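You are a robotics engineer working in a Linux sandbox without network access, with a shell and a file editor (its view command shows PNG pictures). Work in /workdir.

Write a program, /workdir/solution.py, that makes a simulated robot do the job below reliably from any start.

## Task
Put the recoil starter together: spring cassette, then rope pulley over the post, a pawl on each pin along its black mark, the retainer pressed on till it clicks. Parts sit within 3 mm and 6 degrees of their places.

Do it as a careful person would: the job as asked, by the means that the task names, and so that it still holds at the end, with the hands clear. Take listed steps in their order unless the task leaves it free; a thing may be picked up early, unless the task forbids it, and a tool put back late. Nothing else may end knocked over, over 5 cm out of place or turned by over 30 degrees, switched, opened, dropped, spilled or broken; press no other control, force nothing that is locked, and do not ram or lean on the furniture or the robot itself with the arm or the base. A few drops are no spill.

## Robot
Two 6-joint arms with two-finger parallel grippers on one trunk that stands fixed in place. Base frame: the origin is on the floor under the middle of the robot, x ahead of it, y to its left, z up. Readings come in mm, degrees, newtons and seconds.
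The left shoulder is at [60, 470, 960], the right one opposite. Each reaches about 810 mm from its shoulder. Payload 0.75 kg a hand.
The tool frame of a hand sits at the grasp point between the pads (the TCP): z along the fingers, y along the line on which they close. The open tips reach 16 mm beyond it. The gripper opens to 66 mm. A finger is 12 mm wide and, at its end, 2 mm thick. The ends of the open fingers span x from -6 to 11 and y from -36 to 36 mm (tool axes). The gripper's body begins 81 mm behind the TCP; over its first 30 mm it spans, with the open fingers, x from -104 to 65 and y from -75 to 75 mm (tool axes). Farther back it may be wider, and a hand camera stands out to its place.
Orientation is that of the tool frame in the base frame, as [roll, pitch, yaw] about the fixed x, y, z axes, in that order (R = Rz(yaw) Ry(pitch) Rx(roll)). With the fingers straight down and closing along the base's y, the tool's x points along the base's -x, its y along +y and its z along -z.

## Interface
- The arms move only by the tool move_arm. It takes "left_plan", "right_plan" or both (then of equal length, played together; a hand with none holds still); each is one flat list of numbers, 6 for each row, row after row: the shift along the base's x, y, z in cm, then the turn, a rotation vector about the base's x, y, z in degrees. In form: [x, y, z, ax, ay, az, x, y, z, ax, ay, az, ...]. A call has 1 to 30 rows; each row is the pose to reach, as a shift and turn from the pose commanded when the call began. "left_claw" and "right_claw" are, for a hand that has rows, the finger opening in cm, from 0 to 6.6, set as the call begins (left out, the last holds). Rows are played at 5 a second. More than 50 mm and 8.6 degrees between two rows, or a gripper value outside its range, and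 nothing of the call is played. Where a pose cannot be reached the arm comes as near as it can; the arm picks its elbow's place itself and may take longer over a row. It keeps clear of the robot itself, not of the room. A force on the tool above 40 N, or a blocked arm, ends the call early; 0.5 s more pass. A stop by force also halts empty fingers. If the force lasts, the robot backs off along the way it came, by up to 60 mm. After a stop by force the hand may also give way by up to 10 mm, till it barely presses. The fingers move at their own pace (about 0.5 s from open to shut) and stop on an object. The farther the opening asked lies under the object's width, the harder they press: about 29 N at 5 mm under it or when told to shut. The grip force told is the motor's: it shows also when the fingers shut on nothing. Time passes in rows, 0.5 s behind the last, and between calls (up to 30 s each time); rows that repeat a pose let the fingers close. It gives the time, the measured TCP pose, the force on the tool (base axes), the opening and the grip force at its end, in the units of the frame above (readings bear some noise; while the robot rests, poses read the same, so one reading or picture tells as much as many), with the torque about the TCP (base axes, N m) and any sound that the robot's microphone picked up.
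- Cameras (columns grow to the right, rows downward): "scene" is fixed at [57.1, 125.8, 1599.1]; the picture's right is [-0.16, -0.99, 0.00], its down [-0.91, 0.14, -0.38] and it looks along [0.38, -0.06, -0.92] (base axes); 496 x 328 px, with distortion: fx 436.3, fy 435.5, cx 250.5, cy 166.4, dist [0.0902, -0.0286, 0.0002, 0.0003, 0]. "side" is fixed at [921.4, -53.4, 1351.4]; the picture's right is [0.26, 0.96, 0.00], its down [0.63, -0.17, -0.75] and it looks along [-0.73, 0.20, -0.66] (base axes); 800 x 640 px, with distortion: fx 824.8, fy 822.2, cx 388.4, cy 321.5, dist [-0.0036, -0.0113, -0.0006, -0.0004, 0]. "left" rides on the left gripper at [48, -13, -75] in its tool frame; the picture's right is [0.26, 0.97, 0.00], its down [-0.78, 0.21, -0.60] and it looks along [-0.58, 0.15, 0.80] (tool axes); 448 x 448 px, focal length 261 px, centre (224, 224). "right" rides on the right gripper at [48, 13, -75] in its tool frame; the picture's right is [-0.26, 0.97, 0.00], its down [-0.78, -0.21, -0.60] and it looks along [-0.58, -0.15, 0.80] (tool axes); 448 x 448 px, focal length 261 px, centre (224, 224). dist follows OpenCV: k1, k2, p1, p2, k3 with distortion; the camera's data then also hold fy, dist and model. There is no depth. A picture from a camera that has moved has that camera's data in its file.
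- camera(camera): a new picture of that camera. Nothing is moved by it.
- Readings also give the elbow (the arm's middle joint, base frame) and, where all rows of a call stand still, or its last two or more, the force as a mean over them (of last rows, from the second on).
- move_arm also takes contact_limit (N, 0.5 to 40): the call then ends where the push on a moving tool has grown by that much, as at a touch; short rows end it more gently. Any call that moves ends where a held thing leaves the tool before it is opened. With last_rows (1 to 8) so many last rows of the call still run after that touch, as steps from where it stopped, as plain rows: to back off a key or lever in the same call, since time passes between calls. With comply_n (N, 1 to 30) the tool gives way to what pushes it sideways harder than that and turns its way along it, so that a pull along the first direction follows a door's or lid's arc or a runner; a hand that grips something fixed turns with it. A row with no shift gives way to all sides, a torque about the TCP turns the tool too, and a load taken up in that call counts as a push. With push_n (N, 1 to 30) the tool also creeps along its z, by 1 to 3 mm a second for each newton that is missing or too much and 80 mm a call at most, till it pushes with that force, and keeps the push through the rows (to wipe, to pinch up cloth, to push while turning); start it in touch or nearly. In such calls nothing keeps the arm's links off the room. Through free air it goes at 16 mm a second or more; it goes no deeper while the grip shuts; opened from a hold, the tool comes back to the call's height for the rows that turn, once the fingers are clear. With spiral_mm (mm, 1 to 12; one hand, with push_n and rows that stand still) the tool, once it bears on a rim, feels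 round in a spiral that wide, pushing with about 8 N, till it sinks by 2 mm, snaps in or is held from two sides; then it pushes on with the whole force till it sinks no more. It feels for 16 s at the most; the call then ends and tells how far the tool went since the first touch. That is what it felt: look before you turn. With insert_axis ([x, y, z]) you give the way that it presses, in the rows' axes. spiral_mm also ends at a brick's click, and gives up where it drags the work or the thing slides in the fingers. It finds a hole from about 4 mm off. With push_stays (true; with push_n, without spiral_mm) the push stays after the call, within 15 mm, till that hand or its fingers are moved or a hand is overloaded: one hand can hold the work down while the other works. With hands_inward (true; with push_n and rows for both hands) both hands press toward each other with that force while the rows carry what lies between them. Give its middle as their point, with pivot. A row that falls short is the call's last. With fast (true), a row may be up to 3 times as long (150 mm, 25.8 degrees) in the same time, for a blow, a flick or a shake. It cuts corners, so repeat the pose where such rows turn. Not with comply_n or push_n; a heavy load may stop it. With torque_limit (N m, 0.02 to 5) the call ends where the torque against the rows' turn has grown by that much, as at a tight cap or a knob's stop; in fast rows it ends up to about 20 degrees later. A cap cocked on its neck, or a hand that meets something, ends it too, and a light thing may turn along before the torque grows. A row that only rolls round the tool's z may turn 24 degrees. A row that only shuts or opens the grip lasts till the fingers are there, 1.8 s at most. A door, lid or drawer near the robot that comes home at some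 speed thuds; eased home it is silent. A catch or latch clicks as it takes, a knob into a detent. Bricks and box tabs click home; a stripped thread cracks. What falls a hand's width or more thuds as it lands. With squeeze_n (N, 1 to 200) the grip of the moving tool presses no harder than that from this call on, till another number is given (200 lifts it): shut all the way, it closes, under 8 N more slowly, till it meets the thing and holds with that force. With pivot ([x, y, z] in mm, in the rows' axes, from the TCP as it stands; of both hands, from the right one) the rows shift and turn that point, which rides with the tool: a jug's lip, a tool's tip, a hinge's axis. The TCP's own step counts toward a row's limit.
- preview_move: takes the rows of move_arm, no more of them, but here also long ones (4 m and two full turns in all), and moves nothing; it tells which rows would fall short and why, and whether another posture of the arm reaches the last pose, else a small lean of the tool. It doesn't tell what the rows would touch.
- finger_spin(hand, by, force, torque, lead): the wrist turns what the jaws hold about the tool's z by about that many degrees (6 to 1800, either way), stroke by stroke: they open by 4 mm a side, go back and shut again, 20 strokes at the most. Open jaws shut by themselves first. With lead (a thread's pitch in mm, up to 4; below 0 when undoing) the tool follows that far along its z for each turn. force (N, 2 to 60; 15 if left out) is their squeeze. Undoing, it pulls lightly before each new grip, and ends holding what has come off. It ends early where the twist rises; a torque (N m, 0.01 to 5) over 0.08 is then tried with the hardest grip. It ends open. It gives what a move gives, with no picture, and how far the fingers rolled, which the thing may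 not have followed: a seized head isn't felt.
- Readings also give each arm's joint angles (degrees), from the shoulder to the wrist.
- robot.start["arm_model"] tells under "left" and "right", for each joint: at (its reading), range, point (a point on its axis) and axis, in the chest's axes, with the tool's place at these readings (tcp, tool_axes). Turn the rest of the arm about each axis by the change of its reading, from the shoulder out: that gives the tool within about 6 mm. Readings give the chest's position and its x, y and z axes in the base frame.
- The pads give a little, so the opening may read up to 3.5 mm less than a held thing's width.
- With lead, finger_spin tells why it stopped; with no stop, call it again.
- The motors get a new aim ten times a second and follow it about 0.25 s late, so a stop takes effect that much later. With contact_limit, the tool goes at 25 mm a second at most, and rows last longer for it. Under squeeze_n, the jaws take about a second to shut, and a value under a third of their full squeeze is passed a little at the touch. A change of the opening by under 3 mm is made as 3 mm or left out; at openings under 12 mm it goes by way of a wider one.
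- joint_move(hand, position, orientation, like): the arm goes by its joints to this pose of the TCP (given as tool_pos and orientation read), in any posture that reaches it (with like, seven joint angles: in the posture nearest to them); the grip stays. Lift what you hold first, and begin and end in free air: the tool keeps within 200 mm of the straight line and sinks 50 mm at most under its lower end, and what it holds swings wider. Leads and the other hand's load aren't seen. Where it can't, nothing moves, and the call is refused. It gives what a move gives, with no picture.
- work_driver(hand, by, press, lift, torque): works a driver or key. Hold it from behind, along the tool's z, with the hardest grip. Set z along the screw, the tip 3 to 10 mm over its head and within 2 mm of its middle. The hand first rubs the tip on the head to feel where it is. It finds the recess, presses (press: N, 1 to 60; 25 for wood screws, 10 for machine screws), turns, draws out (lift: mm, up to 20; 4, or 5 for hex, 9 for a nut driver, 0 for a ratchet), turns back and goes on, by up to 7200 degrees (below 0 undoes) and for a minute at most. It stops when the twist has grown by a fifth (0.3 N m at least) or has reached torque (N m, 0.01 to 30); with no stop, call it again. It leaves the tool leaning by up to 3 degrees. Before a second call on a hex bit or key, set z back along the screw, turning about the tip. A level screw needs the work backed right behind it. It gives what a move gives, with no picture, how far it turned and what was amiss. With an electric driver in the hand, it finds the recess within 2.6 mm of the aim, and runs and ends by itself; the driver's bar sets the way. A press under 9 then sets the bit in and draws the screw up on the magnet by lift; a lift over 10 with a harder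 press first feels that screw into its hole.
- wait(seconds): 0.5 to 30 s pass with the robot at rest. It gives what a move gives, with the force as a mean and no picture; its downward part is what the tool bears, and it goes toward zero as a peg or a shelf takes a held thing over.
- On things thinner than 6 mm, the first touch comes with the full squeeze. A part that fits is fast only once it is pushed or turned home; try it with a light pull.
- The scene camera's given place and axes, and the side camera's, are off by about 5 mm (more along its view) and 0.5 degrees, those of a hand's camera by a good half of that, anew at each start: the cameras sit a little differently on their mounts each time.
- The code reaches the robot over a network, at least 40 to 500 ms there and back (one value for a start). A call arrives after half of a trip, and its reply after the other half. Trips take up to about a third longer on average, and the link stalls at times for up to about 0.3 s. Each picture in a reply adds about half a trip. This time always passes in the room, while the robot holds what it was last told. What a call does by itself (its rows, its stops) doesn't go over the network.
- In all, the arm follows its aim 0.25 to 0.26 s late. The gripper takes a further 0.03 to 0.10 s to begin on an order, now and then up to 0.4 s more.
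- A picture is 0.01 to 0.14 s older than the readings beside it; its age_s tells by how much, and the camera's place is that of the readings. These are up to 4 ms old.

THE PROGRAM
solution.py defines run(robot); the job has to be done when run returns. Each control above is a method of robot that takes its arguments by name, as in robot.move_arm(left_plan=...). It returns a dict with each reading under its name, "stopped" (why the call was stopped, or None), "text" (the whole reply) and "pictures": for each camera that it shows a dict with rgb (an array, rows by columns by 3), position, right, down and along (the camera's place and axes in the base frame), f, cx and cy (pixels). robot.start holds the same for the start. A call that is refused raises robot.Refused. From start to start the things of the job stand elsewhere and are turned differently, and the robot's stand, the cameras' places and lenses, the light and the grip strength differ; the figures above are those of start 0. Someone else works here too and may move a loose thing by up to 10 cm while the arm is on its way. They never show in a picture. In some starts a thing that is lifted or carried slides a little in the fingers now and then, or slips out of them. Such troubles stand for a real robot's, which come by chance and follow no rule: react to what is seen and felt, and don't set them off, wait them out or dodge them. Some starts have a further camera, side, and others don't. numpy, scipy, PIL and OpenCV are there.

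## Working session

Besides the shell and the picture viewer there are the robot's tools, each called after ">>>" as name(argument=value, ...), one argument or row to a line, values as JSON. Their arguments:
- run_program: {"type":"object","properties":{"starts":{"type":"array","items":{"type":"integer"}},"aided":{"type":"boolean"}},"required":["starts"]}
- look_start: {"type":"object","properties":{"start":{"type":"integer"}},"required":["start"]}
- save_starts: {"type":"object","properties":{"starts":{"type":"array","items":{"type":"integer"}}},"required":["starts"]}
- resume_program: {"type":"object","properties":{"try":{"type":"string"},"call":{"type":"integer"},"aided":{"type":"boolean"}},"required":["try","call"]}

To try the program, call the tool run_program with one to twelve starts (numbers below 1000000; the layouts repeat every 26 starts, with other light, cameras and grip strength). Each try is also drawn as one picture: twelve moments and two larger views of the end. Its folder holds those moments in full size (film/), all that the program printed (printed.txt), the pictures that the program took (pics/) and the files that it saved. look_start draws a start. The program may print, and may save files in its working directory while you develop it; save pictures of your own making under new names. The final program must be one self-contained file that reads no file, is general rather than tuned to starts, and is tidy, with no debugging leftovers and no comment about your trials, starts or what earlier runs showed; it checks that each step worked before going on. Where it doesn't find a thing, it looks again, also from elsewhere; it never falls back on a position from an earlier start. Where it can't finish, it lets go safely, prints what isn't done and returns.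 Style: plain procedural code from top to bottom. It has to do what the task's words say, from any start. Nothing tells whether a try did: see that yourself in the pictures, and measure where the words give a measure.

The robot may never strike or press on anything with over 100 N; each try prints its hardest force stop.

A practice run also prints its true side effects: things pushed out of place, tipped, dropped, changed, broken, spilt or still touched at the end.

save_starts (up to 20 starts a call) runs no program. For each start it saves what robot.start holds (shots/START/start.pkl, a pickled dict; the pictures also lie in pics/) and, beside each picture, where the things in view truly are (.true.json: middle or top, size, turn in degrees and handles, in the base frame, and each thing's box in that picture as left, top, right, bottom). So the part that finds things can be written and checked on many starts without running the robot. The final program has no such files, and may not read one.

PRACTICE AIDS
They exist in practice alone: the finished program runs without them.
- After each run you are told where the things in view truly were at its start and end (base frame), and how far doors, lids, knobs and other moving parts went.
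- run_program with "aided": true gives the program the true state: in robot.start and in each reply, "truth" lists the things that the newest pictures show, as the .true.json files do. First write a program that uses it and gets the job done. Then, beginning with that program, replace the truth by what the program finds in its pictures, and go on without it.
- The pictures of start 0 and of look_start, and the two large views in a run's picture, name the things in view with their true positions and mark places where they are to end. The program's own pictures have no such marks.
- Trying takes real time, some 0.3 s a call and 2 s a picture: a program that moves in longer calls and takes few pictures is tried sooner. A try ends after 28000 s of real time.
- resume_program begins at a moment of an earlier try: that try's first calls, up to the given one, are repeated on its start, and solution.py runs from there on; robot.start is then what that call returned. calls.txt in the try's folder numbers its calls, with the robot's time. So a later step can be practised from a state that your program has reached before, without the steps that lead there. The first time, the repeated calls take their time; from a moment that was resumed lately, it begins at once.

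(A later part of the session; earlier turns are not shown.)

```bash
cd /workdir && cat src/c_see.py src/d_find.py
```

```text
# ------------------------------------------------------------------ the parts

BENCH_HEIGHT = 702.0        # each arm is calibrated to read the bench so
PIN_RADIUS, MARK_ANGLE = 17.0, 101.9
PAWL_HEAD, PAWL_TIP, PAWL_LENGTH = 6.1, 2.55, 19.0
PAWL_TAPER = np.degrees(np.arcsin((PAWL_HEAD - PAWL_TIP) / PAWL_LENGTH))
PINS = [pose(yaw=turn) @ pose((PIN_RADIUS, 0, 23), MARK_ANGLE) for turn in (0, 180)]
FACES = [np.eye(4), from_vector((0, 0, 9, 180, 0, 0))]      # a pawl is the same upside down
ON_FLANK = from_vector((-6, 4.5, PAWL_HEAD, 90, 0, 0)) @ pose(yaw=-PAWL_TAPER)

# each part's seat over the housing's underside, and how far over the seat its hole gets tight
SEAT = {"cassette": 4.0, "pulley": 14.0, "pawl": 37.0, "retainer": 47.0}
ENTRY = {"cassette": 42.0, "pulley": 32.0, "pawl": 9.0, "retainer": 8.0}

# upright cylinders that make up each thing: x, y, radius, bottom, top, and the bore of a hollow one
BODY = {
    "housing": [(0, 0, 7, 0, 46), (0, 0, 4.5, 46, 55), (0, 0, 52, 0, 4), (0, 0, 56.5, 0, 22.5, 52),
                (55, 32, 11, 0, 22.5), (-55, 32, 11, 0, 22.5), (0, -64, 11, 0, 22.5),
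                (0, 61, 7, 0, 20), (0, 71, 8, 0, 21), *[(x, 82, 9, 0, 21) for x in (-22, -11, 0, 11, 22)]],
    "post": [(0, 0, 7, 37, 46), (0, 0, 4.5, 46, 55)],
    "cassette": [(0, 0, 27.5, 0, 10)],
    "pulley": [(0, 0, 39, 0, 13.3), (0, 0, 26.6, 13, 23), (17, 0, 2.5, 23, 32), (-17, 0, 2.5, 23, 32)],
    "pawl": [(0, 0, 6.2, 0, 9), (7, 0, 5, 0, 9), (13, 0, 3.9, 0, 9), (19, 0, 2.7, 0, 9)],
    "retainer": [(0, 0, 21, 0, 3), (0, 0, 11, 3, 14)],
}

# An edge is a row of: point, tangent, outward direction, colour channel, sign of the
# channel's step outward (0: either), and the side of the thing on which it shows.
LIGHT, RED, WARM = 0, 1, 2
ANY, NEAR, FAR, FOOT = range(4)


def outline(points, outward, z, channel, sign, side=ANY):
    ones = np.ones(len(points))
    return np.c_[points, z * ones, -outward[:, 1], outward[:, 0], 0 * ones, outward, 0 * ones,
                 np.outer(ones, (channel, sign, side))]


def ring(radius, count):
    outward = heading((np.arange(count) + 0.5) * 360 / count)
    return radius * outward, outward


def teardrop(head, tip, length, frame=np.eye(4), count=12):
    flank = np.degrees(np.arccos((head - tip) / length))
    shares = (np.arange(count) + 0.5) / count
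    round_tip = flank * np.linspace(-0.85, 0.85, count // 2 + 1)
    angles = np.r_[flank + shares * (360 - 2 * flank), round_tip, [flank] * count, [-flank] * count]
    along = np.r_[np.zeros(count), np.ones(len(round_tip)), shares, shares][:, None]
    points = along * (length, 0) + (head + (tip - head) * along) * heading(angles)
    return points @ frame[:2, :2].T + frame[:2, 3], heading(angles) @ frame[:2, :2].T


def vents():
    along = np.array([39.4, 42.7, 46, 39.4, 42.7, 46, 36.1, 49.35])
    outward = np.array([(0, 1)] * 3 + [(0, -1)] * 3 + [(-1, 0), (1, 0)])
    points = np.c_[along, 1.53 * outward[:, 1]]
    turns = [pose(yaw=angle)[:2, :2].T for angle in range(0, 360, 15)]
    return np.vstack([points @ t for t in turns]), np.vstack([outward @ t for t in turns])


def flanks(radius, heights, eye, channel):
    """The outlines of a dark upright cylinder as seen from the eye."""
    spread = np.degrees(np.arccos(min(1, radius / norm(eye[:2]))))
    return np.array([(*radius * out, z, 0, 0, 1, *out, 0, channel, 1, ANY)
                     for out in heading(bearing(eye) + np.array([spread, -spread])) for z in heights])


EDGES = {
    "housing": np.vstack([
        outline(*ring(55.7, 72), 22, RED, -1, FAR), outline(*ring(55.7, 72), 22, LIGHT, 0, NEAR),
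        outline(*ring(52.1, 72), 22, LIGHT, 1, FAR), outline(*ring(52.1, 72), 22, LIGHT, 0, NEAR),
        outline(*vents(), 4, RED, 1), outline(*ring(3.3, 12), 55, LIGHT, 0)]),
    "cassette": np.vstack([
        outline(*ring(27.4, 72), 10.2, LIGHT, 0, FAR), outline(*ring(27.5, 72), 0, LIGHT, 0, FOOT),
        outline(*ring(7.6, 32), 10.2, LIGHT, 1)]),
    "pulley": np.vstack([
        outline(*ring(38.9, 60), 13.3, LIGHT, 0), outline(*ring(26.6, 48), 23, LIGHT, -1),
        outline(*ring(7.6, 20), 23, LIGHT, 1),
        *[outline(*teardrop(6.6, 3.0, 18.9, pin), 23, LIGHT, 1) for pin in PINS]]),
    "pawl": np.vstack([
        outline(*teardrop(PAWL_HEAD, PAWL_TIP, PAWL_LENGTH), 9, WARM, -1, FAR),
        outline(*teardrop(PAWL_HEAD, PAWL_TIP, PAWL_LENGTH), 9, LIGHT, 0, NEAR),
        outline(*teardrop(PAWL_HEAD, PAWL_TIP, PAWL_LENGTH), 0, WARM, -1, FOOT),
        outline(*ring(2.93, 16), 9, LIGHT, 1)]),
    "retainer": np.vstack([
        outline(*ring(20.9, 56), 2.9, WARM, -1, FAR), outline(*ring(20.9, 56), 2.9, LIGHT, 0, NEAR),
        outline(*ring(20.9, 56), 0, WARM, -1, FOOT), outline(*ring(10.95, 32), 14, LIGHT, 0),
        outline(*ring(10.95, 32), 2.9, LIGHT, 1, NEAR), outline(*ring(4.95, 20), 14, LIGHT, 1)]),
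}

EDGES["coils"] = np.vstack([EDGES["cassette"], *[
    outline(*ring(11.35 + 1.991 * coil + 0.43 * sign, 16 + coil), 10.2, LIGHT, sign)
    for coil in range(8) for sign in (1, -1)]])

# edges of the left hand's open fingers in the tool frame: from, to, outward, samples
FINGER_LINES = [
    ((10.09, -33.4, 14.47), (20.04, -40, -20.22), (1, 0, 0), 14),
    ((6.32, -32.83, 16.3), (0.38, -32.76, 16.3), (0, 1, 0), 6),
    ((-1.67, -33, 13.72), (-6.17, -33, -40.1), (-1, 0, 0), 14),
    ((8.67, 35.3, 16.49), (17.72, 40, -16.47), (1, 0, 0), 14),
    ((6.08, 32.66, 16.3), (0.32, 32.65, 16.3), (0, -1, 0), 6),
    ((-2.4, 33, 11.77), (-11.28, 33, -30.85), (-1, 0, 0), 14)]
EDGES["left"] = np.array([(*point, *np.subtract(b, a) / norm(np.subtract(b, a)), *out, LIGHT, 1, ANY)
                          for a, b, out, count in FINGER_LINES for point in np.linspace(a, b, count)])
EDGES["right"] = EDGES["left"] * [1, -1, 1, 1, -1, 1, 1, -1, 1, 1, 1, 1]
FINGER = np.array([(-1.9, 0, 16.4), (8.4, 0, 16.4), (8.4, 2, 16.4), (-23, 5.6, -50), (29, 11, -50),
                   (18, 30, -50), (-23, 30, -50)])


def visible_edges(kind, eye):
    """The edges of a thing that it does not hide itself from an eye in its own frame."""
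    edges = EDGES[kind]
    if kind == "housing":
        edges = np.vstack([edges, flanks(7, np.linspace(7, 42, 12), eye, RED)])
    elif kind == "retainer":
        edges = np.vstack([edges, flanks(10.95, np.linspace(5, 12, 5), eye, LIGHT)])
    flat, z, sight = edges[:, :2], edges[:, 2:3], eye - edges[:, :3]
    facing = (sight * edges[:, 6:9]).sum(1) / norm(sight, axis=1)
    shown = np.choose(edges[:, 11].astype(int), [True, facing > 0.15, facing < 0, facing >= 0])
    slope = sight[:, :2] / sight[:, 2:]
    if kind == "housing":
        shown &= (z[:, 0] > 21) | (norm(flat + slope * (22 - z), axis=1) < 51)
    for x, y, radius, bottom, top in {"housing": [(0, 0, 7, 0, 55)], "pulley": BODY["pulley"][1:],
                                      "retainer": BODY["retainer"][1:]}.get(kind, []):
        offset = flat - (x, y)
        rise = -(offset * slope).sum(1, keepdims=True) / ((slope ** 2).sum(1, keepdims=True) + 1e-9)
        rise = np.clip(rise, np.maximum(bottom - z, 0), np.maximum(top - z, 0))
        shown &= ~((z[:, 0] < top - 1) & (norm(offset, axis=1) > radius + 0.7)
                   & (norm(offset + slope * rise, axis=1) < radius + 0.7))
    return edges[shown]


# ------------------------------------------------------------------ measuring in pictures

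def prepare(raw):
    """A picture with its camera's pose, its colour channels and a mask of hidden pixels."""
    u, _, vt = np.linalg.svd(np.c_[raw["right"], raw["down"], raw["along"]])
    red, green, blue = cv2.split((raw["rgb"].astype(np.float32) / 255) ** 2.2)
    return SimpleNamespace(
        rgb=raw["rgb"], camera=rigid(u @ vt, raw["position"]), hidden=np.zeros(red.shape, np.uint8),
        focal=np.array([raw["f"], raw.get("fy", raw["f"])]), dist=raw.get("dist", (0, 0)),
        centre=np.array([raw["cx"], raw["cy"]]) - 0.5,
        channels=[(red + green + blue) / 3, red - (green + blue) / 2, red - 2 * blue])


def project(picture, frame, points):
    """The pixels of points that are given in a frame."""
    seen = carry_points(inv(picture.camera) @ frame, points)
    flat = seen[..., :2] / np.maximum(seen[..., 2:], 1)
    square = np.minimum((flat ** 2).sum(-1, keepdims=True), 2)
    return flat * (1 + picture.dist[0] * square + picture.dist[1] * square ** 2) * picture.focal + picture.centre


def hide_hull(mask, pixels):
    hull = cv2.convexHull(np.round(pixels).astype(np.int32))
    cv2.fillConvexPoly(mask, hull, 1)
    cv2.polylines(mask, [hull], True, 1, 5)


def behind(picture, *things):
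    """A copy of the picture in which what these things cover counts as hidden."""
    copy = SimpleNamespace(**{**vars(picture), "hidden": picture.hidden.copy()})
    for kind, frame in things:
        for x, y, radius, bottom, top, *_ in BODY[kind]:
            points = [(*point, z) for point in ring(radius, 24)[0] + (x, y) for z in (bottom, top)]
            hide_hull(copy.hidden, project(picture, frame, points))
    return copy


def hand_picture(arm):
    """A new picture of an arm's camera, with the fingers hidden."""
    picture = prepare(arm.robot.camera(camera=arm.side)["pictures"][arm.side])
    tool = tool_of(arm)
    picture.camera = tool @ arm.mount
    for way in (1, -1):
        finger = (FINGER + (0, arm.opening / 2 + (1.2 if arm.grasp else 0), 0)) * (1, way, 1)
        hide_hull(picture.hidden, project(picture, tool, finger))
    return picture


def edges_in_view(picture, kind, frame):
    """A thing's edges that can be seen, with their pixels and outward normals in the picture."""
    edges = visible_edges(kind, (inv(frame) @ picture.camera)[:3, 3])
    pixels, ahead, outside = (project(picture, frame, edges[:, :3] + step)
                              for step in (0, 0.01 * edges[:, 3:6], 0.01 * edges[:, 6:9]))
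    normals = (ahead - pixels)[:, ::-1] * (-1, 1)
    normals /= norm(normals, axis=1, keepdims=True) + 1e-12
    normals[(normals * (outside - pixels)).sum(1) < 0] *= -1
    keep = ((pixels > 4) & (pixels < np.array(picture.hidden.shape[::-1]) - 5)).all(1)
    columns, rows = np.round(pixels[keep]).astype(int).T
    keep[keep] = picture.hidden[rows, columns] == 0
    return edges[keep], pixels[keep], normals[keep]


def seek_edges(picture, edges, pixels, normals, reach):
    """For each edge, how far along its normal the picture shows it, and how clearly."""
    steps, index = np.arange(-reach - 1, reach + 1.01, 0.5), np.arange(len(edges))
    samples = 0
    for aside in (-0.7, 0, 0.7):
        grid = (pixels + aside * normals[:, ::-1] * (-1, 1))[:, None] + normals[:, None] * steps[:, None]
        samples += np.stack([cv2.remap(channel, grid.astype(np.float32), None, cv2.INTER_CUBIC)
                             for channel in picture.channels]) / 3
    profile = samples[edges[:, 9].astype(int), index]
    slope = (profile[:, 2:] - profile[:, :-2]) / (samples[LIGHT].mean(1, keepdims=True) + 0.01)
    slope = np.where(edges[:, 10:11] == 0, np.abs(slope), slope * edges[:, 10:11])
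    middle = slope[:, 1:-1]
    merit = ((middle >= slope[:, 2:]) & (middle > slope[:, :-2])) * np.sqrt(np.maximum(middle, 0))
    best = (merit * np.exp(-0.5 * (steps[2:-2] / reach) ** 2)).argmax(1)
    before, peak, after = (slope[index, best + k] for k in range(3))
    found = (merit.max(1) > 0) & ((edges[:, 9] != WARM) | (profile[index, np.maximum(best - 2, 0)] > 0))
    offsets = steps[best + 2] + 0.25 * (before - after) / np.minimum(before - 2 * peak + after, -1e-9)
    return np.where(found, offsets, 0), np.where(found, peak, 0)


def doubts(*spreads, yaw=0):
    """How far a guess may be off along and round three axes, which are its own turned by yaw,
    as the matrix that measures an error in these units."""
    return np.kron(np.eye(2), pose(yaw=-yaw)[:3, :3]) / np.array(spreads)[:, None]


def fit(picture, kind, guess, doubt, reaches=(5, 3, 2, 2, 1.5, 1.5), start=None):
    """Draw a thing's pose onto its edges in the picture. Gives the pose and its quality:
    the share of edges that agree, less if the pose has strayed from the guess beyond doubt."""
    frame = guess if start is None else start
    for reach in reaches:
        edges, pixels, normals = edges_in_view(picture, kind, frame)
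        if len(edges) < 20:
            return guess, 0.0
        offsets, strength = seek_edges(picture, edges, pixels, normals, reach)
        shift = np.stack([((project(picture, frame, edges[:, :3] + 0.01 * axis) - pixels) * normals).sum(1)
                          for axis in np.eye(3)], 1) / 0.01
        effect = np.c_[shift, np.radians(np.cross(edges[:, :3], shift))]
        pull, strayed = (0.4 * reach) ** 2 * doubt.T @ doubt, to_vector(inv(guess) @ frame)
        trust, change = np.clip(strength / 0.15, 0, 1) * (strength > 0.03), np.zeros(6)
        for power in (1, 1, 1, 2, 2, 2):
            weights = trust / (1 + ((offsets - effect @ change) / (reach / 4)) ** 2) ** power
            change = np.linalg.solve(effect.T * weights @ effect + pull, effect.T * weights @ offsets - pull @ strayed)
        frame = frame @ from_vector(change)
    excess = max(0, norm(doubt @ to_vector(inv(guess) @ frame)) - 2.5)
    return frame, np.mean((np.abs(offsets - effect @ change) < 0.7) & (trust > 0)) - 0.15 * excess


def search(picture, kind, guess, span, yaws=(0,)):
    """Slide and turn a thing in its plane; gives the few poses at which its edges match best."""
    light = cv2.GaussianBlur(picture.channels[LIGHT], (0, 0), 4) + 0.01
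    slopes = np.stack([np.dstack(np.gradient(cv2.GaussianBlur(channel, (0, 0), 1.6))[::-1])
                       for channel in picture.channels]) / light[..., None]
    slopes *= (picture.hidden == 0)[..., None] / np.sqrt((slopes ** 2).sum(-1, keepdims=True) + 0.0016)
    steps = np.linspace(-span, span, 2 * int(span / 1.2) + 1)
    shifts = np.array([(x, y, 0) for x in steps for y in steps])
    scores = np.full((len(yaws), len(shifts)), -1.0)
    for row, yaw in zip(scores, yaws):
        frame = guess @ pose(yaw=yaw)
        edges, _, normals = edges_in_view(picture, kind, frame)
        if len(edges):
            pixels = np.round(project(picture, frame, edges[:, :3] + shifts[:, None])).astype(int)
            pixels = pixels.clip(0, np.array(light.shape[::-1]) - 1)
            match = (slopes[edges[:, 9].astype(int), pixels[..., 1], pixels[..., 0]] * normals).sum(-1)
            row[:] = np.where(edges[:, 10] == 0, np.abs(match) / 2, match * edges[:, 10]).sum(1) / (len(edges) + 20)
    found = []
    while len(found) < 3 and scores.max() > -2:
        turn, shift = np.unravel_index(scores.argmax(), scores.shape)
        found.append(guess @ pose(yaw=yaws[turn]) @ pose(shifts[shift]))
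        scores[np.outer(np.abs(np.array(yaws) - yaws[turn]) < 25, norm(shifts - shifts[shift], axis=1) < 3)] = -2
    return found


def best_fit(fits):
    return max(fits, key=lambda found: found[1])


def close_fit(picture, kind, guess, doubt, start=None):
    """Fit a thing near a good guess. From close by, the cassette's coils help its faint outline."""
    start = guess if start is None else start
    found = fit(picture, kind, guess, doubt, start=start)
    if kind != "cassette" or norm(picture.camera[:3, 3] - guess[:3, 3]) > 205:
        return found
    return best_fit([fit(picture, "coils", guess, doubt, (2, 1.5, 1.5, 1.5), frame @ pose((x, y, 0)))
                     for frame in (start, found[0]) for x, y in ((0, 0), (1, 0), (-1, 0), (0, 1), (0, -1))])


def wide_fit(picture, kind, guess, span, doubt, yaws=(0,)):
    """Search for a thing round a rough guess, then fit it."""
    best = guess, 0.0
    for candidate in search(picture, kind, guess, span, yaws):
        if best[1] < 0.85:
            best = best_fit([best, close_fit(picture, kind, candidate, doubt)])
    return best


def find_mount(arm, pictures):
    """The camera's true place on the hand, from the edges of the open fingers. These are dark
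    and stay put, so they stand out in the lightest pixels of several pictures."""
    lightest = SimpleNamespace(**vars(pictures[0]))
    lightest.camera, lightest.hidden = arm.given_mount, 0 * lightest.hidden
    lightest.channels = [np.max([picture.channels[LIGHT] for picture in pictures], 0)]
    doubt = doubts(4, 4, 4, 0.3, 0.3, 0.3)
    fingers, quality = best_fit([fit(lightest, arm.side, pose(shift), doubt, (10, 6, 4, 2, 1.5))
                                 for shift in product((0, -5, 5), repeat=3)])
    note('mount', quality, to_vector(fingers))
    return inv(fingers) @ arm.given_mount, quality


# ------------------------------------------------------------------ finding things

CELL = 2.0
GRID = np.stack(np.meshgrid(np.arange(160, 820, CELL), np.arange(-440, 560, CELL), indexing="ij"), -1)


def within(spot, radius):
    return norm(GRID - spot, axis=2) < radius


def plan_view(picture, height):
    """What lies at a height over the bench, as seen from above: its lightness, its redness and
    its blueness, each against the usual value, and the share of it that the picture shows."""
    points = np.dstack([GRID, np.full(GRID.shape[:2], BENCH_HEIGHT + height)])
    pixels = project(picture, np.eye(4), points).astype(np.float32)
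    sight = points - picture.camera[:3, 3]
    shown = cv2.remap(1 - picture.hidden, pixels, None, cv2.INTER_NEAREST) > 0
    shown &= (sight @ picture.camera[:3, 2] > 40) & (-sight[..., 2] > 0.35 * norm(sight, axis=2))
    blur = 0.9 * picture.focal[0] / (picture.camera[2, 3] - BENCH_HEIGHT)
    colours = np.log(cv2.GaussianBlur(picture.rgb.astype(np.float32), (0, 0), blur) + 4)
    red, green, blue = cv2.split(cv2.remap(colours, pixels, None, cv2.INTER_LINEAR))
    layers = [(red + green + blue) / 3, red - green, blue - green]
    if shown.any():
        layers = [layer - np.median(layer[shown]) for layer in layers]
    return [layer * shown for layer in layers] + [shown.astype(np.float32)]


def stencil(radius):
    steps = CELL * np.arange(-(radius // CELL), radius // CELL + 1)
    return np.stack(np.meshgrid(steps, steps, indexing="ij"), -1)


def ring_mean(layer, inner, outer):
    distance = norm(stencil(outer), axis=2)
    kernel = (distance >= inner) & (distance <= outer)
    return cv2.filter2D(layer, -1, kernel / kernel.sum())


def ramp(layer, low, high):
    return np.clip((layer - low) / (high - low), 0, 1)


def stands_out(layer, inner, outer, gap):
    """By how much a ring or disc exceeds its surroundings, even their higher parts."""
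    around = [ring_mean(value, outer + gap, outer + gap + 8) for value in (layer, layer ** 2)]
    return ring_mean(layer, inner, outer) - around[0] - 0.7 * np.sqrt(np.maximum(around[1] - around[0] ** 2, 0))


def red_paint(view):
    return ramp(view[1] + view[2].clip(max=0), 0.1, 0.35)


def black_paint(view):
    return ramp(-view[0], 0.1, 0.5) * (1 - red_paint(view))


def likeness(picture, kind):
    """How much each spot of the bench looks like a kind of thing; about 1 for a clear one."""
    light, red, blue, shown = view = plan_view(picture, {"housing": 14, "pulley": 23}.get(kind, 7))
    if kind == "housing":
        paint = red_paint(view) + 0.3 * (1 - shown)
        return (ring_mean(paint, 47, 58) - ring_mean(paint, 70, 82)) / 0.75
    if kind == "retainer":
        return stands_out(ramp(-blue - red.clip(min=0), 0, 0.4), 8, 18, 8) / 0.7
    if kind == "pawl":
        return stands_out(ramp(np.minimum(1.5 * red, -blue), 0, 0.5), 0, 6, 11) / 0.6
    if kind == "cassette":
        steel = stands_out((blue - red).clip(-0.05, 0.2), 9, 24, 8) / 0.1
        return np.minimum(steel, 1) * (0.4 + 0.6 * ramp(ring_mean(light, 11, 20) - ring_mean(light, 0, 5), -0.05, 0.2))
    spots, light = stencil(26), light.clip(-1, 0.5)
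    inside = norm(spots, axis=2) <= 26
    spread = np.sqrt(np.maximum(ring_mean(light ** 2, 0, 26) - ring_mean(light, 0, 26) ** 2, 0) + 0.02)
    best = 0
    for yaw in range(0, 180, 15):
        marks = [(0, 0, 7.6)] + [(*(pose(yaw=yaw) @ pin @ (x, 0, 0, 1))[:2], radius)
                                 for pin in PINS for x, _, radius, _, _ in BODY["pawl"]]
        white = np.min([norm(spots - (x, y), axis=2) > radius for x, y, radius in marks], 0)
        kernel = inside * (white - white[inside].mean()) / white[inside].std() / inside.sum()
        best = np.maximum(best, cv2.filter2D(light, -1, kernel))
    return best / spread / 0.7


def clutter_likeness(picture):
    """Evidence for and against the bottle, the funnel and a carton at each spot."""
    foot, middle, shoulder, cap = (plan_view(picture, height) for height in (6, 72, 135, 194))
    disc = (norm(stencil(30), axis=2) <= 30).astype(np.uint8)

    def solid(view):
        return cv2.morphologyEx(red_paint(view), cv2.MORPH_CLOSE, disc)

    def brown(view):
        return ramp(view[1] - view[2], 0, 0.25) * (1 - red_paint(view))

    def vote(colour, view, radius):
        return ring_mean((2 * colour(view) - 1) * view[3], 0, radius)

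    return {"bottle": (sum(vote(solid, view, 34) for view in (foot, middle, shoulder)) + vote(black_paint, cap, 16)) / 4,
            "funnel": vote(red_paint, foot, 44) - 2 * ring_mean(solid(foot), 52, 62),
            "carton": (vote(brown, foot, 52) + vote(brown, middle, 52)) / 2}


def handle_yaw(picture, spot):
    """The housing's yaw, from the black starter handle at its side."""
    view = plan_view(picture, 18)
    black = black_paint(view) * ramp(-view[0], 0.3, 1)
    outward = norm(GRID - spot, axis=2)
    near = (outward > 66) & (outward < 90)
    ways = (GRID - spot)[near] / outward[near, None]
    return max(range(0, 360, 5), key=lambda yaw: black[near][ways @ heading(yaw + 90) > 0.93].sum())


def peaks(scores, spacing, least, count=4):
    """The best spots of a map, in their order, as pairs of score and place."""
    scores, found = scores.copy(), []
    while len(found) < count and scores.max() > least:
        spot = GRID.reshape(-1, 2)[scores.argmax()]
        found.append((scores.max(), spot))
        scores[within(spot, spacing)] = 0
    return found
```

```bash
cd /workdir && cat src/e_plan.py; sed -n 1,200p src/f_look.py
```

```text
# ------------------------------------------------------------------ keeping clear

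BEAM_FRONT, BEAM_TOP, TRUNK_FRONT = 192.0, 836.0, 40.0      # the robot's own crossbeam and trunk


def box_points(*spans):
    axes = [np.linspace(low, high, int((high - low) / 18) + 2) for low, high in spans]
    points = np.array(list(product(*axes)))
    return points[((points == points.min(0)) | (points == points.max(0))).sum(1) > 1]


HAND_POINTS = np.vstack([
    box_points((-32, 27), (-78, 78), (-115, -72)), box_points((-105, -55), (-25, 25), (-140, -86)),
    box_points((36, 64), (-24, 24), (-100, -72)),
    [(*point, z) for point in ring(45, 12)[0] for z in range(-120, -240, -25)]])
FINGER_EDGES = FINGER[[0, 1, 2, 0]] + np.linspace(0, 1, 9)[:, None, None] ** 2 * (FINGER[3:] - FINGER[[0, 1, 2, 0]])
FINGER_POINTS = np.vstack([box_points((-30, 27), (0, 30), (-70, -50)), *FINGER_EDGES,
                           *(FINGER_EDGES[:5, ::2] + FINGER_EDGES[:5, 1::2]) / 2])


def cylinders(things):
    """What the things take up, as rows of x, y, radius, top and bore."""
    return np.array([(*carry_points(thing.pose, (x, y, 0))[:2], radius, thing.pose[2, 3] + top, *(bore or [-np.inf]))
                     for thing in things if thing.pose is not None
                     for x, y, radius, _, top, *bore in BODY[thing.kind]]).reshape(-1, 5)


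def others(world, thing):
    return [other for other in world.things if other is not thing]


def hand_points(opening, load=None):
    """Points on the hand, in the tool frame; load is a held thing's kind and pose there."""
    finger = FINGER_POINTS + (0, opening / 2, 0)
    points = [HAND_POINTS, finger, finger * (1, -1, 1)]
    if load:
        for x, y, radius, bottom, _ in BODY[load[0]]:
            points.append(carry_points(load[1], np.c_[ring(radius, 12)[0] + (x, y), [bottom] * 12]))
    return np.vstack(points)


def clearance(world, tool, points, solids):
    """The least gap between the hand and the solids, the clutter, the bench and the robot's body."""
    points = carry_points(tool, points)
    gap = min(np.maximum(points[:, 0] - BEAM_FRONT, np.abs(points[:, 2] - BEAM_TOP + 30) - 30).min(),
              points[:, 0].min() - TRUNK_FRONT, points[:len(HAND_POINTS), 2].min() - BENCH_HEIGHT)
    solids = np.vstack([solids, world.clutter])
    solids = solids[norm(solids[:, :2] - tool[:2, 3], axis=1) < solids[:, 2] + 220]
    if len(solids):
        outward = np.hypot(points[:, :1] - solids[:, 0], points[:, 1:2] - solids[:, 1])
        beside = np.maximum(outward - solids[:, 2], solids[:, 4] - outward)
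        gap = min(gap, np.maximum(beside, points[:, 2:] - solids[:, 3]).min())
    return gap


def known_bench(world):
    """The outline of where the bench is known to be: between the things that stand or stood on it."""
    corners = [thing.pose[:2, 3] for thing in world.things if thing.pose is not None] + world.stands
    return cv2.convexHull(np.array(corners + list(world.clutter[:3, :2]), np.float32))


def depth_in(outline, spot):
    return cv2.pointPolygonTest(outline, (float(spot[0]), float(spot[1])), True)


def strain(arm, tool):
    """How awkward a pose is for the arm; infinite where it cannot be taken."""
    q = joints_for(arm, tool)
    if (q != q.clip(*WORK_RANGE)).any():
        return np.inf
    tilt = 180 - lean_of(tool)
    return (tilt / 20) ** 2 + (q[5] / 120) ** 2 + (q[3] / 40) ** 2 + (
        max(0, 42 - q[2]) / 15 + max(0, q[1] - 62) / 3 + max(0, q[1] - 68) * 8 + max(0, 22 - q[4]) / 4)


def cost(world, arm, tool, points, solids):
    """Strain, plus a price for coming near anything."""
    price = strain(arm, tool)
    if price < np.inf:
        gap = clearance(world, tool, points, solids)
        price += 4 * max(0, 1 - gap / 25) ** 2 if gap > 3 else np.inf
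    return price


def within_reach(arm, tool):
    """The pose, drawn toward the shoulder if it lies too far out, and with the wrist bent no more than it can."""
    wrist = tool[:3, 3] - HAND * tool[:3, 2] - carry_points(arm.base, SHOULDER[arm.side])
    room = np.sqrt(max(WRIST_REACH ** 2 - wrist[2] ** 2, 0))
    q = joints_for(arm, pose((*wrist[:2] * min(0, room / norm(wrist[:2]) - 1), 0)) @ tool)
    q[4] = min(q[4], WORK_RANGE[1, 4])
    return tool_at(arm, q)


def travel(world, arm, goal):
    """Go to a pose by a way that keeps the hand and its load clear of everything, and if it can,
    the load over the bench. Only near its ends may that way come as close to things as these do."""
    start, bench = tool_of(arm), known_bench(world)
    points = hand_points(arm.opening, arm.grasp and (arm.grasp.thing.kind, arm.grasp.pose))
    solids = cylinders(others(world, arm.grasp and arm.grasp.thing))
    ends = [(end[:3, 3], clearance(world, end, points, solids) - 2) for end in (start, goal)]

    def spare(tool):
        margin = min(22, *(gap + 0.2 * norm(tool[:3, 3] - end) for end, gap in ends))
        footing = (depth_in(bench, (tool @ arm.grasp.pose)[:, 3]) + 12) / 15 if arm.grasp else np.inf
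        return min(clearance(world, tool, points, solids) - margin, footing)

    best = -np.inf, None
    for count in range(200):
        height = max(start[2, 3], goal[2, 3]) + (15 * count if count < 8 else world.chance.uniform(0, 200))
        stops = [raised(tool, height - tool[2, 3]) for tool in (start, goal)]
        if count >= 8:
            shift = pose((*world.chance.normal(0, 70, 2), 0))
            stops = [stops[0], *[shift @ stop for stop in stops if world.chance.random() < 0.7], stops[1]]
        stops = [within_reach(arm, stop) for stop in stops]
        stops = [stop for stop in stops if min(norm(stop - start), norm(stop - goal)) > 1] + [goal]
        tools = [tool for a, b in zip([start] + stops, stops) for tool in line(arm.side, a, b)]
        path = np.array([joints_for(arm, tool) for tool in tools])
        if np.abs(path - path.clip(*FULL_RANGE)).max() < 2:
            best = max(best, (min(map(spare, tools)), stops), key=lambda way: way[0])
        if best[0] >= -count / 25:
            break
    else:
        raise Failure(f"no free way for the {arm.side} arm")
    note('    way', count, best[0], len(best[1]))
    arm.parked = False
    move(arm, *best[1])


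def park(world, arm):
    if not arm.parked:
        out = np.sign(SHOULDER[arm.side][1])
        travel(world, arm, pose((380, out * 580, 1080), 0, 180))
        arm.parked = True


# ------------------------------------------------------------------ keeping track of things

ON_BENCH, ASKEW = doubts(10, 10, 1.0, 0.7, 0.7, 10), doubts(10, 10, 10, 12, 12, 12)
ALL_YAWS = {"housing": range(-6, 9, 3), "pulley": range(-90, 90, 9), "pawl": range(-180, 180, 12)}
NEAR_YAWS = {"housing": range(-6, 9, 3), "pulley": range(-12, 13, 6), "pawl": range(-18, 19, 6)}
RADIUS = {"housing": 66, "cassette": 28, "pulley": 39, "pawl": 15, "retainer": 21}
CLUTTER = {"bottle": [(42, 194)], "funnel": [(50, 25), (34, 55), (14, 102)], "carton": [(60, 72)]}

# the share of a thing's edges that a picture has to confirm: where it is expected, and anywhere else
SEEN, CLEAR = 0.55, {"cassette": 0.72, "pulley": 0.75, "pawl": 0.8, "retainer": 0.68}


def new_world(robot):
    """Each thing has a pose, if known. A seated part also has its base and its place on that."""
    things = [SimpleNamespace(kind=kind, pose=None, base=None, place=None, measured=False, home=None)
              for kind in ("housing", "cassette", "pulley", "pawl", "pawl", "retainer")]
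    return SimpleNamespace(robot=robot, arms=[new_arm(robot, side) for side in SHOULDER], things=things,
                           cameras=[name for name in ("scene", "side") if name in robot.start["pictures"]],
                           housing=things[0], pulley=things[2], clutter=np.zeros((0, 5)), misses=[], stands=[],
                           failures=0, chance=np.random.default_rng(0))


def loose(world, kind):
    held = [arm.grasp.thing for arm in world.arms if arm.grasp]
    return [thing for thing in world.things
            if thing.kind == kind and thing.base is None and all(thing is not other for other in held)]


def seated(world, kind=None):
    return [thing for thing in world.things if thing.base is not None and kind in (None, thing.kind)]


def seats(world, kind):
    """Where a part may go: its base, and its place on that."""
    if kind != "pawl":
        return [(world.housing, pose((0, 0, SEAT[kind]), yaw)) for yaw in range(0, 360, 15)]
    taken = [pawl.place for pawl in seated(world, "pawl")]
    return [(world.pulley, pin) for pin in PINS if all(apart(pin, place) > 10 for place in taken)]


def pin_of(pawl):
    return min(PINS, key=lambda pin: apart(pin, pawl.place))


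def off_mark(pawl):
    return yaw_of(inv(pin_of(pawl)) @ pawl.place)


def lies_flat(frame):
    return lean_of(frame) < 5 and abs(frame[2, 3] - BENCH_HEIGHT) < 4


def place_housing(world, frame):
    """Note the housing's pose, and with it those of the parts on it."""
    world.housing.pose, world.housing.measured = frame, True
    for thing in seated(world):
        thing.pose = thing.base.pose @ thing.place


def distance(arm, spot):
    return norm(spot[:2] - SHOULDER[arm.side][:2])


def handiest_arm(world, spot):
    return min(world.arms, key=lambda arm: distance(arm, spot) - 90 * arm.calibrated)


def use(world, arm):
    """Get the other arm out of the way, and this one calibrated."""
    if not arm.calibrated:
        calibrate(world, arm)
    for other in world.arms:
        if other is not arm:
            park(world, other)


def sweep(world):
    """Pictures of the hands' cameras from high over the bench."""
    pictures = []
    for arm in world.arms:
        out = np.sign(SHOULDER[arm.side][1])
        for x, y, yaw in ((300, 330, -40), (330, 150, -30), (440, 150, -30), (440, 150, -110)):
            travel(world, arm, pose((x, out * y, 960), out * yaw, 190))
            pictures.append(hand_picture(arm))
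        park(world, arm)
    return pictures


def survey(world, thorough=False):
    """Find the housing, the clutter and the loose parts from afar, with the arms out of the way."""
    for arm in world.arms:
        park(world, arm)
    fixed = [prepare(world.robot.camera(camera=name)["pictures"][name])
             for name in world.cameras]
    pictures = fixed + (sweep(world) if thorough else [])
    housing = world.housing
    sightings = [(picture, spot) for picture in pictures
                 for _, spot in peaks(likeness(picture, "housing"), 100, 0.95, 1)]
    if not sightings:
        if thorough:
            raise Failure("the housing is not to be seen")
        return survey(world, True)
    picture, spot = sightings[0]
    if not (housing.measured and norm(spot - housing.pose[:2, 3]) < 28):
        place_housing(world, pose((*spot, BENCH_HEIGHT), handle_yaw(picture, spot)))
        housing.measured = False
    for picture, spot in sightings:
        if norm(housing.pose[:2, 3] - spot) < 45:
            picture.camera = pose((*housing.pose[:2, 3] - spot, 0)) @ picture.camera

    free = within(housing.pose[:2, 3], 430) & ~within(housing.pose[:2, 3], 72)
    votes = [clutter_likeness(behind(picture, ("housing", housing.pose))) for picture in fixed]
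    world.clutter, apart_from = np.zeros((0, 5)), ~within(housing.pose[:2, 3], 95)
    for name, shape in CLUTTER.items():
        for _, spot in peaks(sum(vote[name] for vote in votes) * apart_from, 100, 0.15, 2 if name == "carton" else 1):
            solids = [(*spot, radius, BENCH_HEIGHT + top, -np.inf) for radius, top in shape]
            world.clutter = np.vstack([world.clutter, solids])
            apart_from &= ~within(spot, 100)
            free &= ~within(spot, 45)
            note(' clutter', name, spot, _)

    for kind in ("pulley", "retainer", "cassette", "pawl"):
        scores = np.max([likeness(picture, kind) * (0.75 if k else 1) for k, picture in enumerate(pictures)], 0)
        for missed, spot in world.misses:
            scores[within(spot, 22)] *= 0.6 if missed == kind else 1
        for thing in loose(world, kind):
            found = peaks(scores * free, 25, 0.1, 1)
            note(' survey', kind, found)
            thing.pose, thing.measured = pose((*found[0][1], BENCH_HEIGHT)) if found else None, False
            if found:
                free &= ~within(found[0][1], RADIUS[kind] + 5)


def viewpoint(world, arm, spot, turn=0, back=55, height=85):
    """An easy pose from which the arm's camera sees a spot. turn is counted from the
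    direction in which the arm reaches out to the spot."""
    yaw = bearing(spot - SHOULDER[arm.side][:2]) + turn
    points, solids, options = hand_points(WIDE_OPEN), cylinders(world.things), []
    for aside, tilt, farther in product(range(-150, 180, 30), range(-30, 40, 10), (0, 40, 80, 130, 190)):
        place = spot - (back + farther) * heading(yaw + aside)
        tool = pose((*place, BENCH_HEIGHT + height + 0.45 * farther), yaw + aside, 180 - tilt)
        _, down, depth = carry_points(inv(tool @ arm.mount), (*spot, BENCH_HEIGHT))
        price = strain(arm, tool) / 3 + (aside / 45) ** 2 + farther / 40 + 12 * (down / depth - 0.1) ** 2
        if price < np.inf and -0.5 < down / depth < 0.6:
            options.append((price, tool))
    for _, tool in sorted(options, key=lambda option: option[0]):
        if clearance(world, tool, points, solids) > 14:
            return tool
    raise Failure(f"the {arm.side} camera cannot get a view of {np.round(spot)}")


def look_at(world, arm, spot, *view):
    travel(world, arm, viewpoint(world, arm, spot, *view))
    if arm.opening < WIDE_OPEN - 1:
        set_opening(arm, WIDE_OPEN)
    return hand_picture(arm)


def sight_housing(world, picture, doubt, rises=(0,)):
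    """The housing's pose in a picture, or None. It is sought where it was, then farther off."""
    known = world.housing.pose

    def near(guess, span):
        parts = [(thing.kind, guess @ inv(known) @ thing.pose) for thing in seated(world)]
        return wide_fit(behind(picture, *parts), "housing", guess, span, doubt, NEAR_YAWS["housing"])

    best = near(known, 14)
    if best[1] < 0.7:
        for _, spot in peaks(likeness(picture, "housing") * within(known[:2, 3], 170), 60, 0.3, 2):
            for rise in rises:
                best = best_fit([best, near(pose((*spot, known[2, 3] + rise), yaw_of(known)), 14)])
    if apart(best[0], known) > 2:
        best = near(best[0], 1.2)
    note('  housing q', best[1], to_vector(inv(known) @ best[0]) if best[1] else '')
    return best[0] if best[1] > SEEN else None


def solve_arm(arm, mount, views):
    """Fit the arm's joint offsets, its camera's mount and the housing's pose to its views,
    each of them joint angles and the housing's pose in the camera. Gives that pose and the misfit."""
    spread = np.array([0.2, 0.4, 0.4, 3, 3, 3, 0.5, 0.5, 0.7, 0.3, 0.3, 0.3])
    first = level(forward(arm.side, views[0][0]) @ mount @ views[0][1])

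    def errors(x):
        camera, housing, result = mount @ from_vector(x[6:12]), first @ pose(x[12:15], x[15]), []
        for q, seen in views:
            error = to_vector(inv(housing) @ forward(arm.side, q + x[:6]) @ camera @ seen)
            error[5] = between_vents(error[5])
            result += [*error / (0.3, 0.3, 0.4, 0.15, 0.15, 0.15) * 190 / norm(seen[:3, 3])]
        return np.r_[result, x[:12] / spread]

    solution = least_squares(errors, np.zeros(16))
    arm.offsets, arm.mount = solution.x[:6], mount @ from_vector(solution.x[6:12])
    return first @ pose(solution.x[12:15], solution.x[15]), np.abs(solution.fun[:-12]).max()


def between_vents(angle):
    """The housing looks the same every 15 degrees."""
    return (angle + 7.5) % 15 - 7.5
```

```bash
cd /workdir && sed -n 201,401p src/f_look.py
```

```text
def calibrate(world, arm):
    """Learn how the hand truly stands, from views of the housing from several sides."""
    for other in world.arms:
        if other is not arm:
            park(world, other)
    pictures, views = [], []
    known = world.housing.pose if world.housing.measured else None
    for view in [(0, 85, 130), (65, 60, 100), (-65, 60, 100), (0, 45, 90)] * 3:
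        picture = look_at(world, arm, world.housing.pose[:2, 3], *view)
        keep('cal', arm, picture)
        pictures.append(picture)
        seen = sight_housing(world, picture, doubts(20, 20, 20, 4, 4, 10), (0, -9, 9))
        if seen is None:
            survey(world)
            continue
        mount, quality = find_mount(arm, pictures[-4:])
        mount = mount if quality > 0.6 else arm.given_mount
        views.append((arm.joints, inv(picture.camera) @ seen))
        housing, misfit = solve_arm(arm, mount, views)
        if misfit > 4:
            views = views[-1:]
            housing, misfit = solve_arm(arm, mount, views)
        agreed = pose((*housing[:2, 3], BENCH_HEIGHT), yaw_of(housing))
        if known is not None and apart(known, housing) < 35:
            agreed = pose(known[:3, 3], yaw_of(housing) + between_vents(yaw_of(known) - yaw_of(housing)))
        arm.base = agreed @ inv(housing)
        place_housing(world, agreed @ pose(yaw=15 * round(wrap(yaw_of(world.housing.pose) - yaw_of(agreed)) / 15)))
        note('view', len(views), arm.offsets, housing[:3, 3], yaw_of(housing), 'misfit', misfit, 'base', agreed[:3, 3] - housing[:3, 3], yaw_of(arm.base))
        if len(views) >= 4 and quality > 0.6:
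            arm.calibrated = True
            return
    raise Failure(f"the {arm.side} camera has not seen the housing well enough")


def find_housing(world):
    """Find the housing from afar, measure it from near by, and survey the bench from it."""
    survey(world)
    arm = handiest_arm(world, world.housing.pose[:2, 3])
    if arm.calibrated:
        picture = look_at(world, arm, world.housing.pose[:2, 3], 0, 85, 130)
        seen = sight_housing(world, picture, doubts(20, 20, 2, 1, 1, 10))
        if seen is None:
            raise Failure("the housing is not where it was")
        place_housing(world, level(seen))
    else:
        calibrate(world, arm)
    survey(world)


def at_height(picture, frame, height):
    """An upright frame, slid along the line of sight to its known height."""
    sight = frame[:3, 3] - picture.camera[:3, 3]
    return pose(sight * (height - frame[2, 3]) / sight[2]) @ frame


def sight_pawl(picture, guess, span, yaws):
    """The pose of a pawl that sits on its pin, or None."""
    found, quality = wide_fit(picture, "pawl", guess, span, doubts(2, 2, 1, 0.7, 0.7, 8), yaws)
    note('  pawl on pin', quality, to_vector(inv(guess) @ found))
    return at_height(picture, level(found, 9), guess[2, 3]) if quality > SEEN + 0.1 else None


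def turned_to(frame, sightings):
    """The pulley's frame, turned so that its pins lie under the pawls that were seen."""
    turns = [wrap(bearing((inv(frame) @ found)[:, 3]) - bearing(pin_of(pawl)[:, 3])) for pawl, found in sightings]
    note('  by pawl', np.array(turns))
    return frame @ pose(yaw=np.mean(turns or [0]))


def sight_assembly(world, picture):
    """Measure the housing and what is on it; the pulley turns freely, and so do the pawls.
    Gives the pawls that were seen."""
    housing = sight_housing(world, picture, doubts(8, 8, 1, 0.5, 0.5, 5))
    if housing is None:
        world.housing.measured = False
        raise Failure("the housing is not where it was")
    place_housing(world, level(housing, 46))
    pulley, pawls = world.pulley, seated(world, "pawl")
    if pulley.base is None:
        return []
    picture, sightings = behind(picture, ("post", world.housing.pose)), []
    for pawl in pawls:
        found = sight_pawl(picture, pawl.pose, 4.8, range(-30, 31, 6))
        if found is not None:
            sightings.append((pawl, found))
            pawl.pose = found
    guess = turned_to(pulley.pose, sightings)
    view, doubt = behind(picture, *[("pawl", pawl.pose) for pawl in pawls]), doubts(1, 1, 0.7, 0.5, 0.5, 8)
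    found, quality = wide_fit(view, "pulley", guess, 1.2, doubt, (0,) if pawls else range(-24, 25, 3))
    if not sightings and quality < 0.8:
        spun = wide_fit(view, "pulley", guess, 1.2, doubt, range(-90, 90, 3))
        note('  pulley spun', spun[1], to_vector(inv(guess) @ spun[0]))
        found, quality = spun if spun[1] > quality + 0.1 else (found, quality)
    note('  pulley q', quality, to_vector(inv(guess) @ found))
    found = at_height(picture, level(found, 23), guess[2, 3]) if quality > SEEN else guess
    if len(sightings) == 2:
        found = turned_to(found, sightings)
    note('  pulley off', to_vector(inv(world.housing.pose) @ found)[:2], [np.round((inv(pin_of(pawl)) @ inv(found) @ frame)[:2, 3], 2) for pawl, frame in sightings])
    pulley.place = inv(world.housing.pose) @ found
    for pawl, frame in sightings:
        pawl.place = inv(found) @ frame
    place_housing(world, world.housing.pose)
    return [pawl for pawl, _ in sightings]


def sight_seated(world, picture, thing, base, place):
    """Whether a picture shows a part at this seat; if so, it counts as seated from now on."""
    target = pose((base.pose @ place)[:3, 3], yaw_of(thing.pose))
    if thing.kind == "pawl":
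        picture = behind(picture, ("post", world.housing.pose))
    found, quality = wide_fit(picture, thing.kind, target, 4, doubts(3, 3, 2, 1.5, 1.5, 8),
                              ALL_YAWS.get(thing.kind, (0,)))
    error = to_vector(inv(target) @ found)
    note('  CHECK', thing.kind, quality, error)
    if quality < CLEAR[thing.kind] - 0.1 or norm(error[:3]) > 2.7 or norm(error[3:5]) > 4:
        return False
    thing.pose = at_height(picture, level(found), target[2, 3])
    thing.base, thing.place = base, inv(base.pose) @ thing.pose
    return True


def share_shown(picture, kind, frame):
    """How much of a thing the picture shows; 1 if it is nearly all."""
    eye = (inv(frame) @ picture.camera)[:3, 3]
    return min(1, len(edges_in_view(picture, kind, frame)[0]) / len(visible_edges(kind, eye)) / 0.8)


def sight_askew(picture, kind, spot):
    """Fit a part that does not lie flat on the bench: a pawl that stands on its flank,
    or anything that lies on or against something, anywhere along the line of sight to a spot."""
    middle = {"cassette": 8, "pulley": 22, "pawl": 5, "retainer": 5}[kind]
    point, fits = np.r_[spot, BENCH_HEIGHT + middle], []
    sight = picture.camera[:3, 3] - point
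    for yaw, face in product(range(0, 360, 12), FACES if kind == "pawl" else ()):
        frame = pose((*spot, BENCH_HEIGHT), yaw) @ ON_FLANK @ face
        if frame[:3, 2] @ sight > 0.17 * norm(sight):
            found, quality = fit(picture, kind, frame, ON_BENCH @ np.kron(np.eye(2), frame[:3, :3]), (10, 6, 4, 2, 1.5))
            fits.append((found, quality + 0.1))
    cones = [(0, 360), (22, 60)] + [(48, 36)] * (kind != "pulley") + [(85, 30)] * (kind == "pawl")
    for (lean, step), height in product(cones, (0, 16, 32)):
        for way in range(0, 360, step):
            frame = pose(point + sight * height / sight[2], way, lean) @ pose((0, 0, -middle), -way)
            if frame[:3, 2] @ sight > 0.3 * norm(sight):
                found, quality = wide_fit(picture, kind, frame, 10, ASKEW, ALL_YAWS.get(kind, (0,)))
                sunk = BENCH_HEIGHT - 2 - carry_points(found, EDGES[kind][:, :3])[:, 2].min()
                fits.append((found, quality - 0.03 * max(0, sunk)))
    return best_fit([(found, quality * share_shown(picture, kind, found)) for found, quality in fits])


def sight_loose(world, picture, kind, near):
    """The part of a kind, not yet noted as seated, that a picture shows nearest to a spot, or None."""
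    def nearest(frame):
        return min(loose(world, kind), key=lambda thing: 100 if thing.pose is None else apart(thing.pose, frame))

    if norm(near - world.housing.pose[:2, 3]) < 75 and attempt(sight_assembly, world, picture):
        thing = nearest(world.housing.pose)
        if kind != "retainer" and thing.pose is not None and any(
                sight_seated(world, picture, thing, *seat) for seat in seats(world, kind)[:2]):
            return thing
    picture = behind(picture, *[(kind, thing.pose) for thing in seated(world, kind)])
    scores = likeness(picture, kind) * within(near, 140)
    for thing in world.things[1:]:
        if thing.measured and thing.base is None and thing.kind != kind:
            scores[within(thing.pose[:2, 3], RADIUS[thing.kind] / 2)] = 0
    for score, spot in sorted(peaks(scores, 22, 0.4, 3), key=lambda peak: norm(peak[1] - near)) + [(0, near)]:
        found, quality = wide_fit(picture, kind, pose((*spot, BENCH_HEIGHT)), 12, ON_BENCH, ALL_YAWS.get(kind, (0,)))
        note('  sight', kind, spot, score, quality, found[:3, 3], yaw_of(found))
        if quality < CLEAR[kind] and score > 0.5:
            found, quality = sight_askew(picture, kind, spot)
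            note('  ASKEW', quality, found[:3, 3], 'lean', lean_of(found), 'r', apart(found, world.housing.pose))
        if quality >= CLEAR[kind]:
            thing = nearest(found)
            thing.pose, thing.measured = level(found) if lies_flat(found) else found, True
            return thing
    return None


def find(world, kind):
    """A part of this kind, with its pose measured from near by. If it is not where it
    was thought to be, the bench is surveyed anew and the assembly is searched too."""
    for count in range(5):
        known = sorted((thing for thing in loose(world, kind) if thing.pose is not None),
                       key=lambda thing: (thing.home is None, apart(thing.pose, world.housing.pose)))
        known = known[world.failures // 2 % len(known):][:1] if known else []
        if known and known[0].measured:
            return known[0]
        for spot in [thing.pose[:2, 3] for thing in known + [world.housing] * (count % 2)]:
            arm = handiest_arm(world, spot)
            use(world, arm)
            for turn in np.roll((0, 60, -60), world.failures // 2):
                picture = look_at(world, arm, spot, turn)
                keep('see_' + kind, arm, picture)
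                thing = sight_loose(world, picture, kind, spot)
                if thing:
                    return thing
            world.misses.append((kind, spot))
        survey(world, thorough=count % 2 == 1)
    raise Failure(f"the {kind} is not to be found")
```

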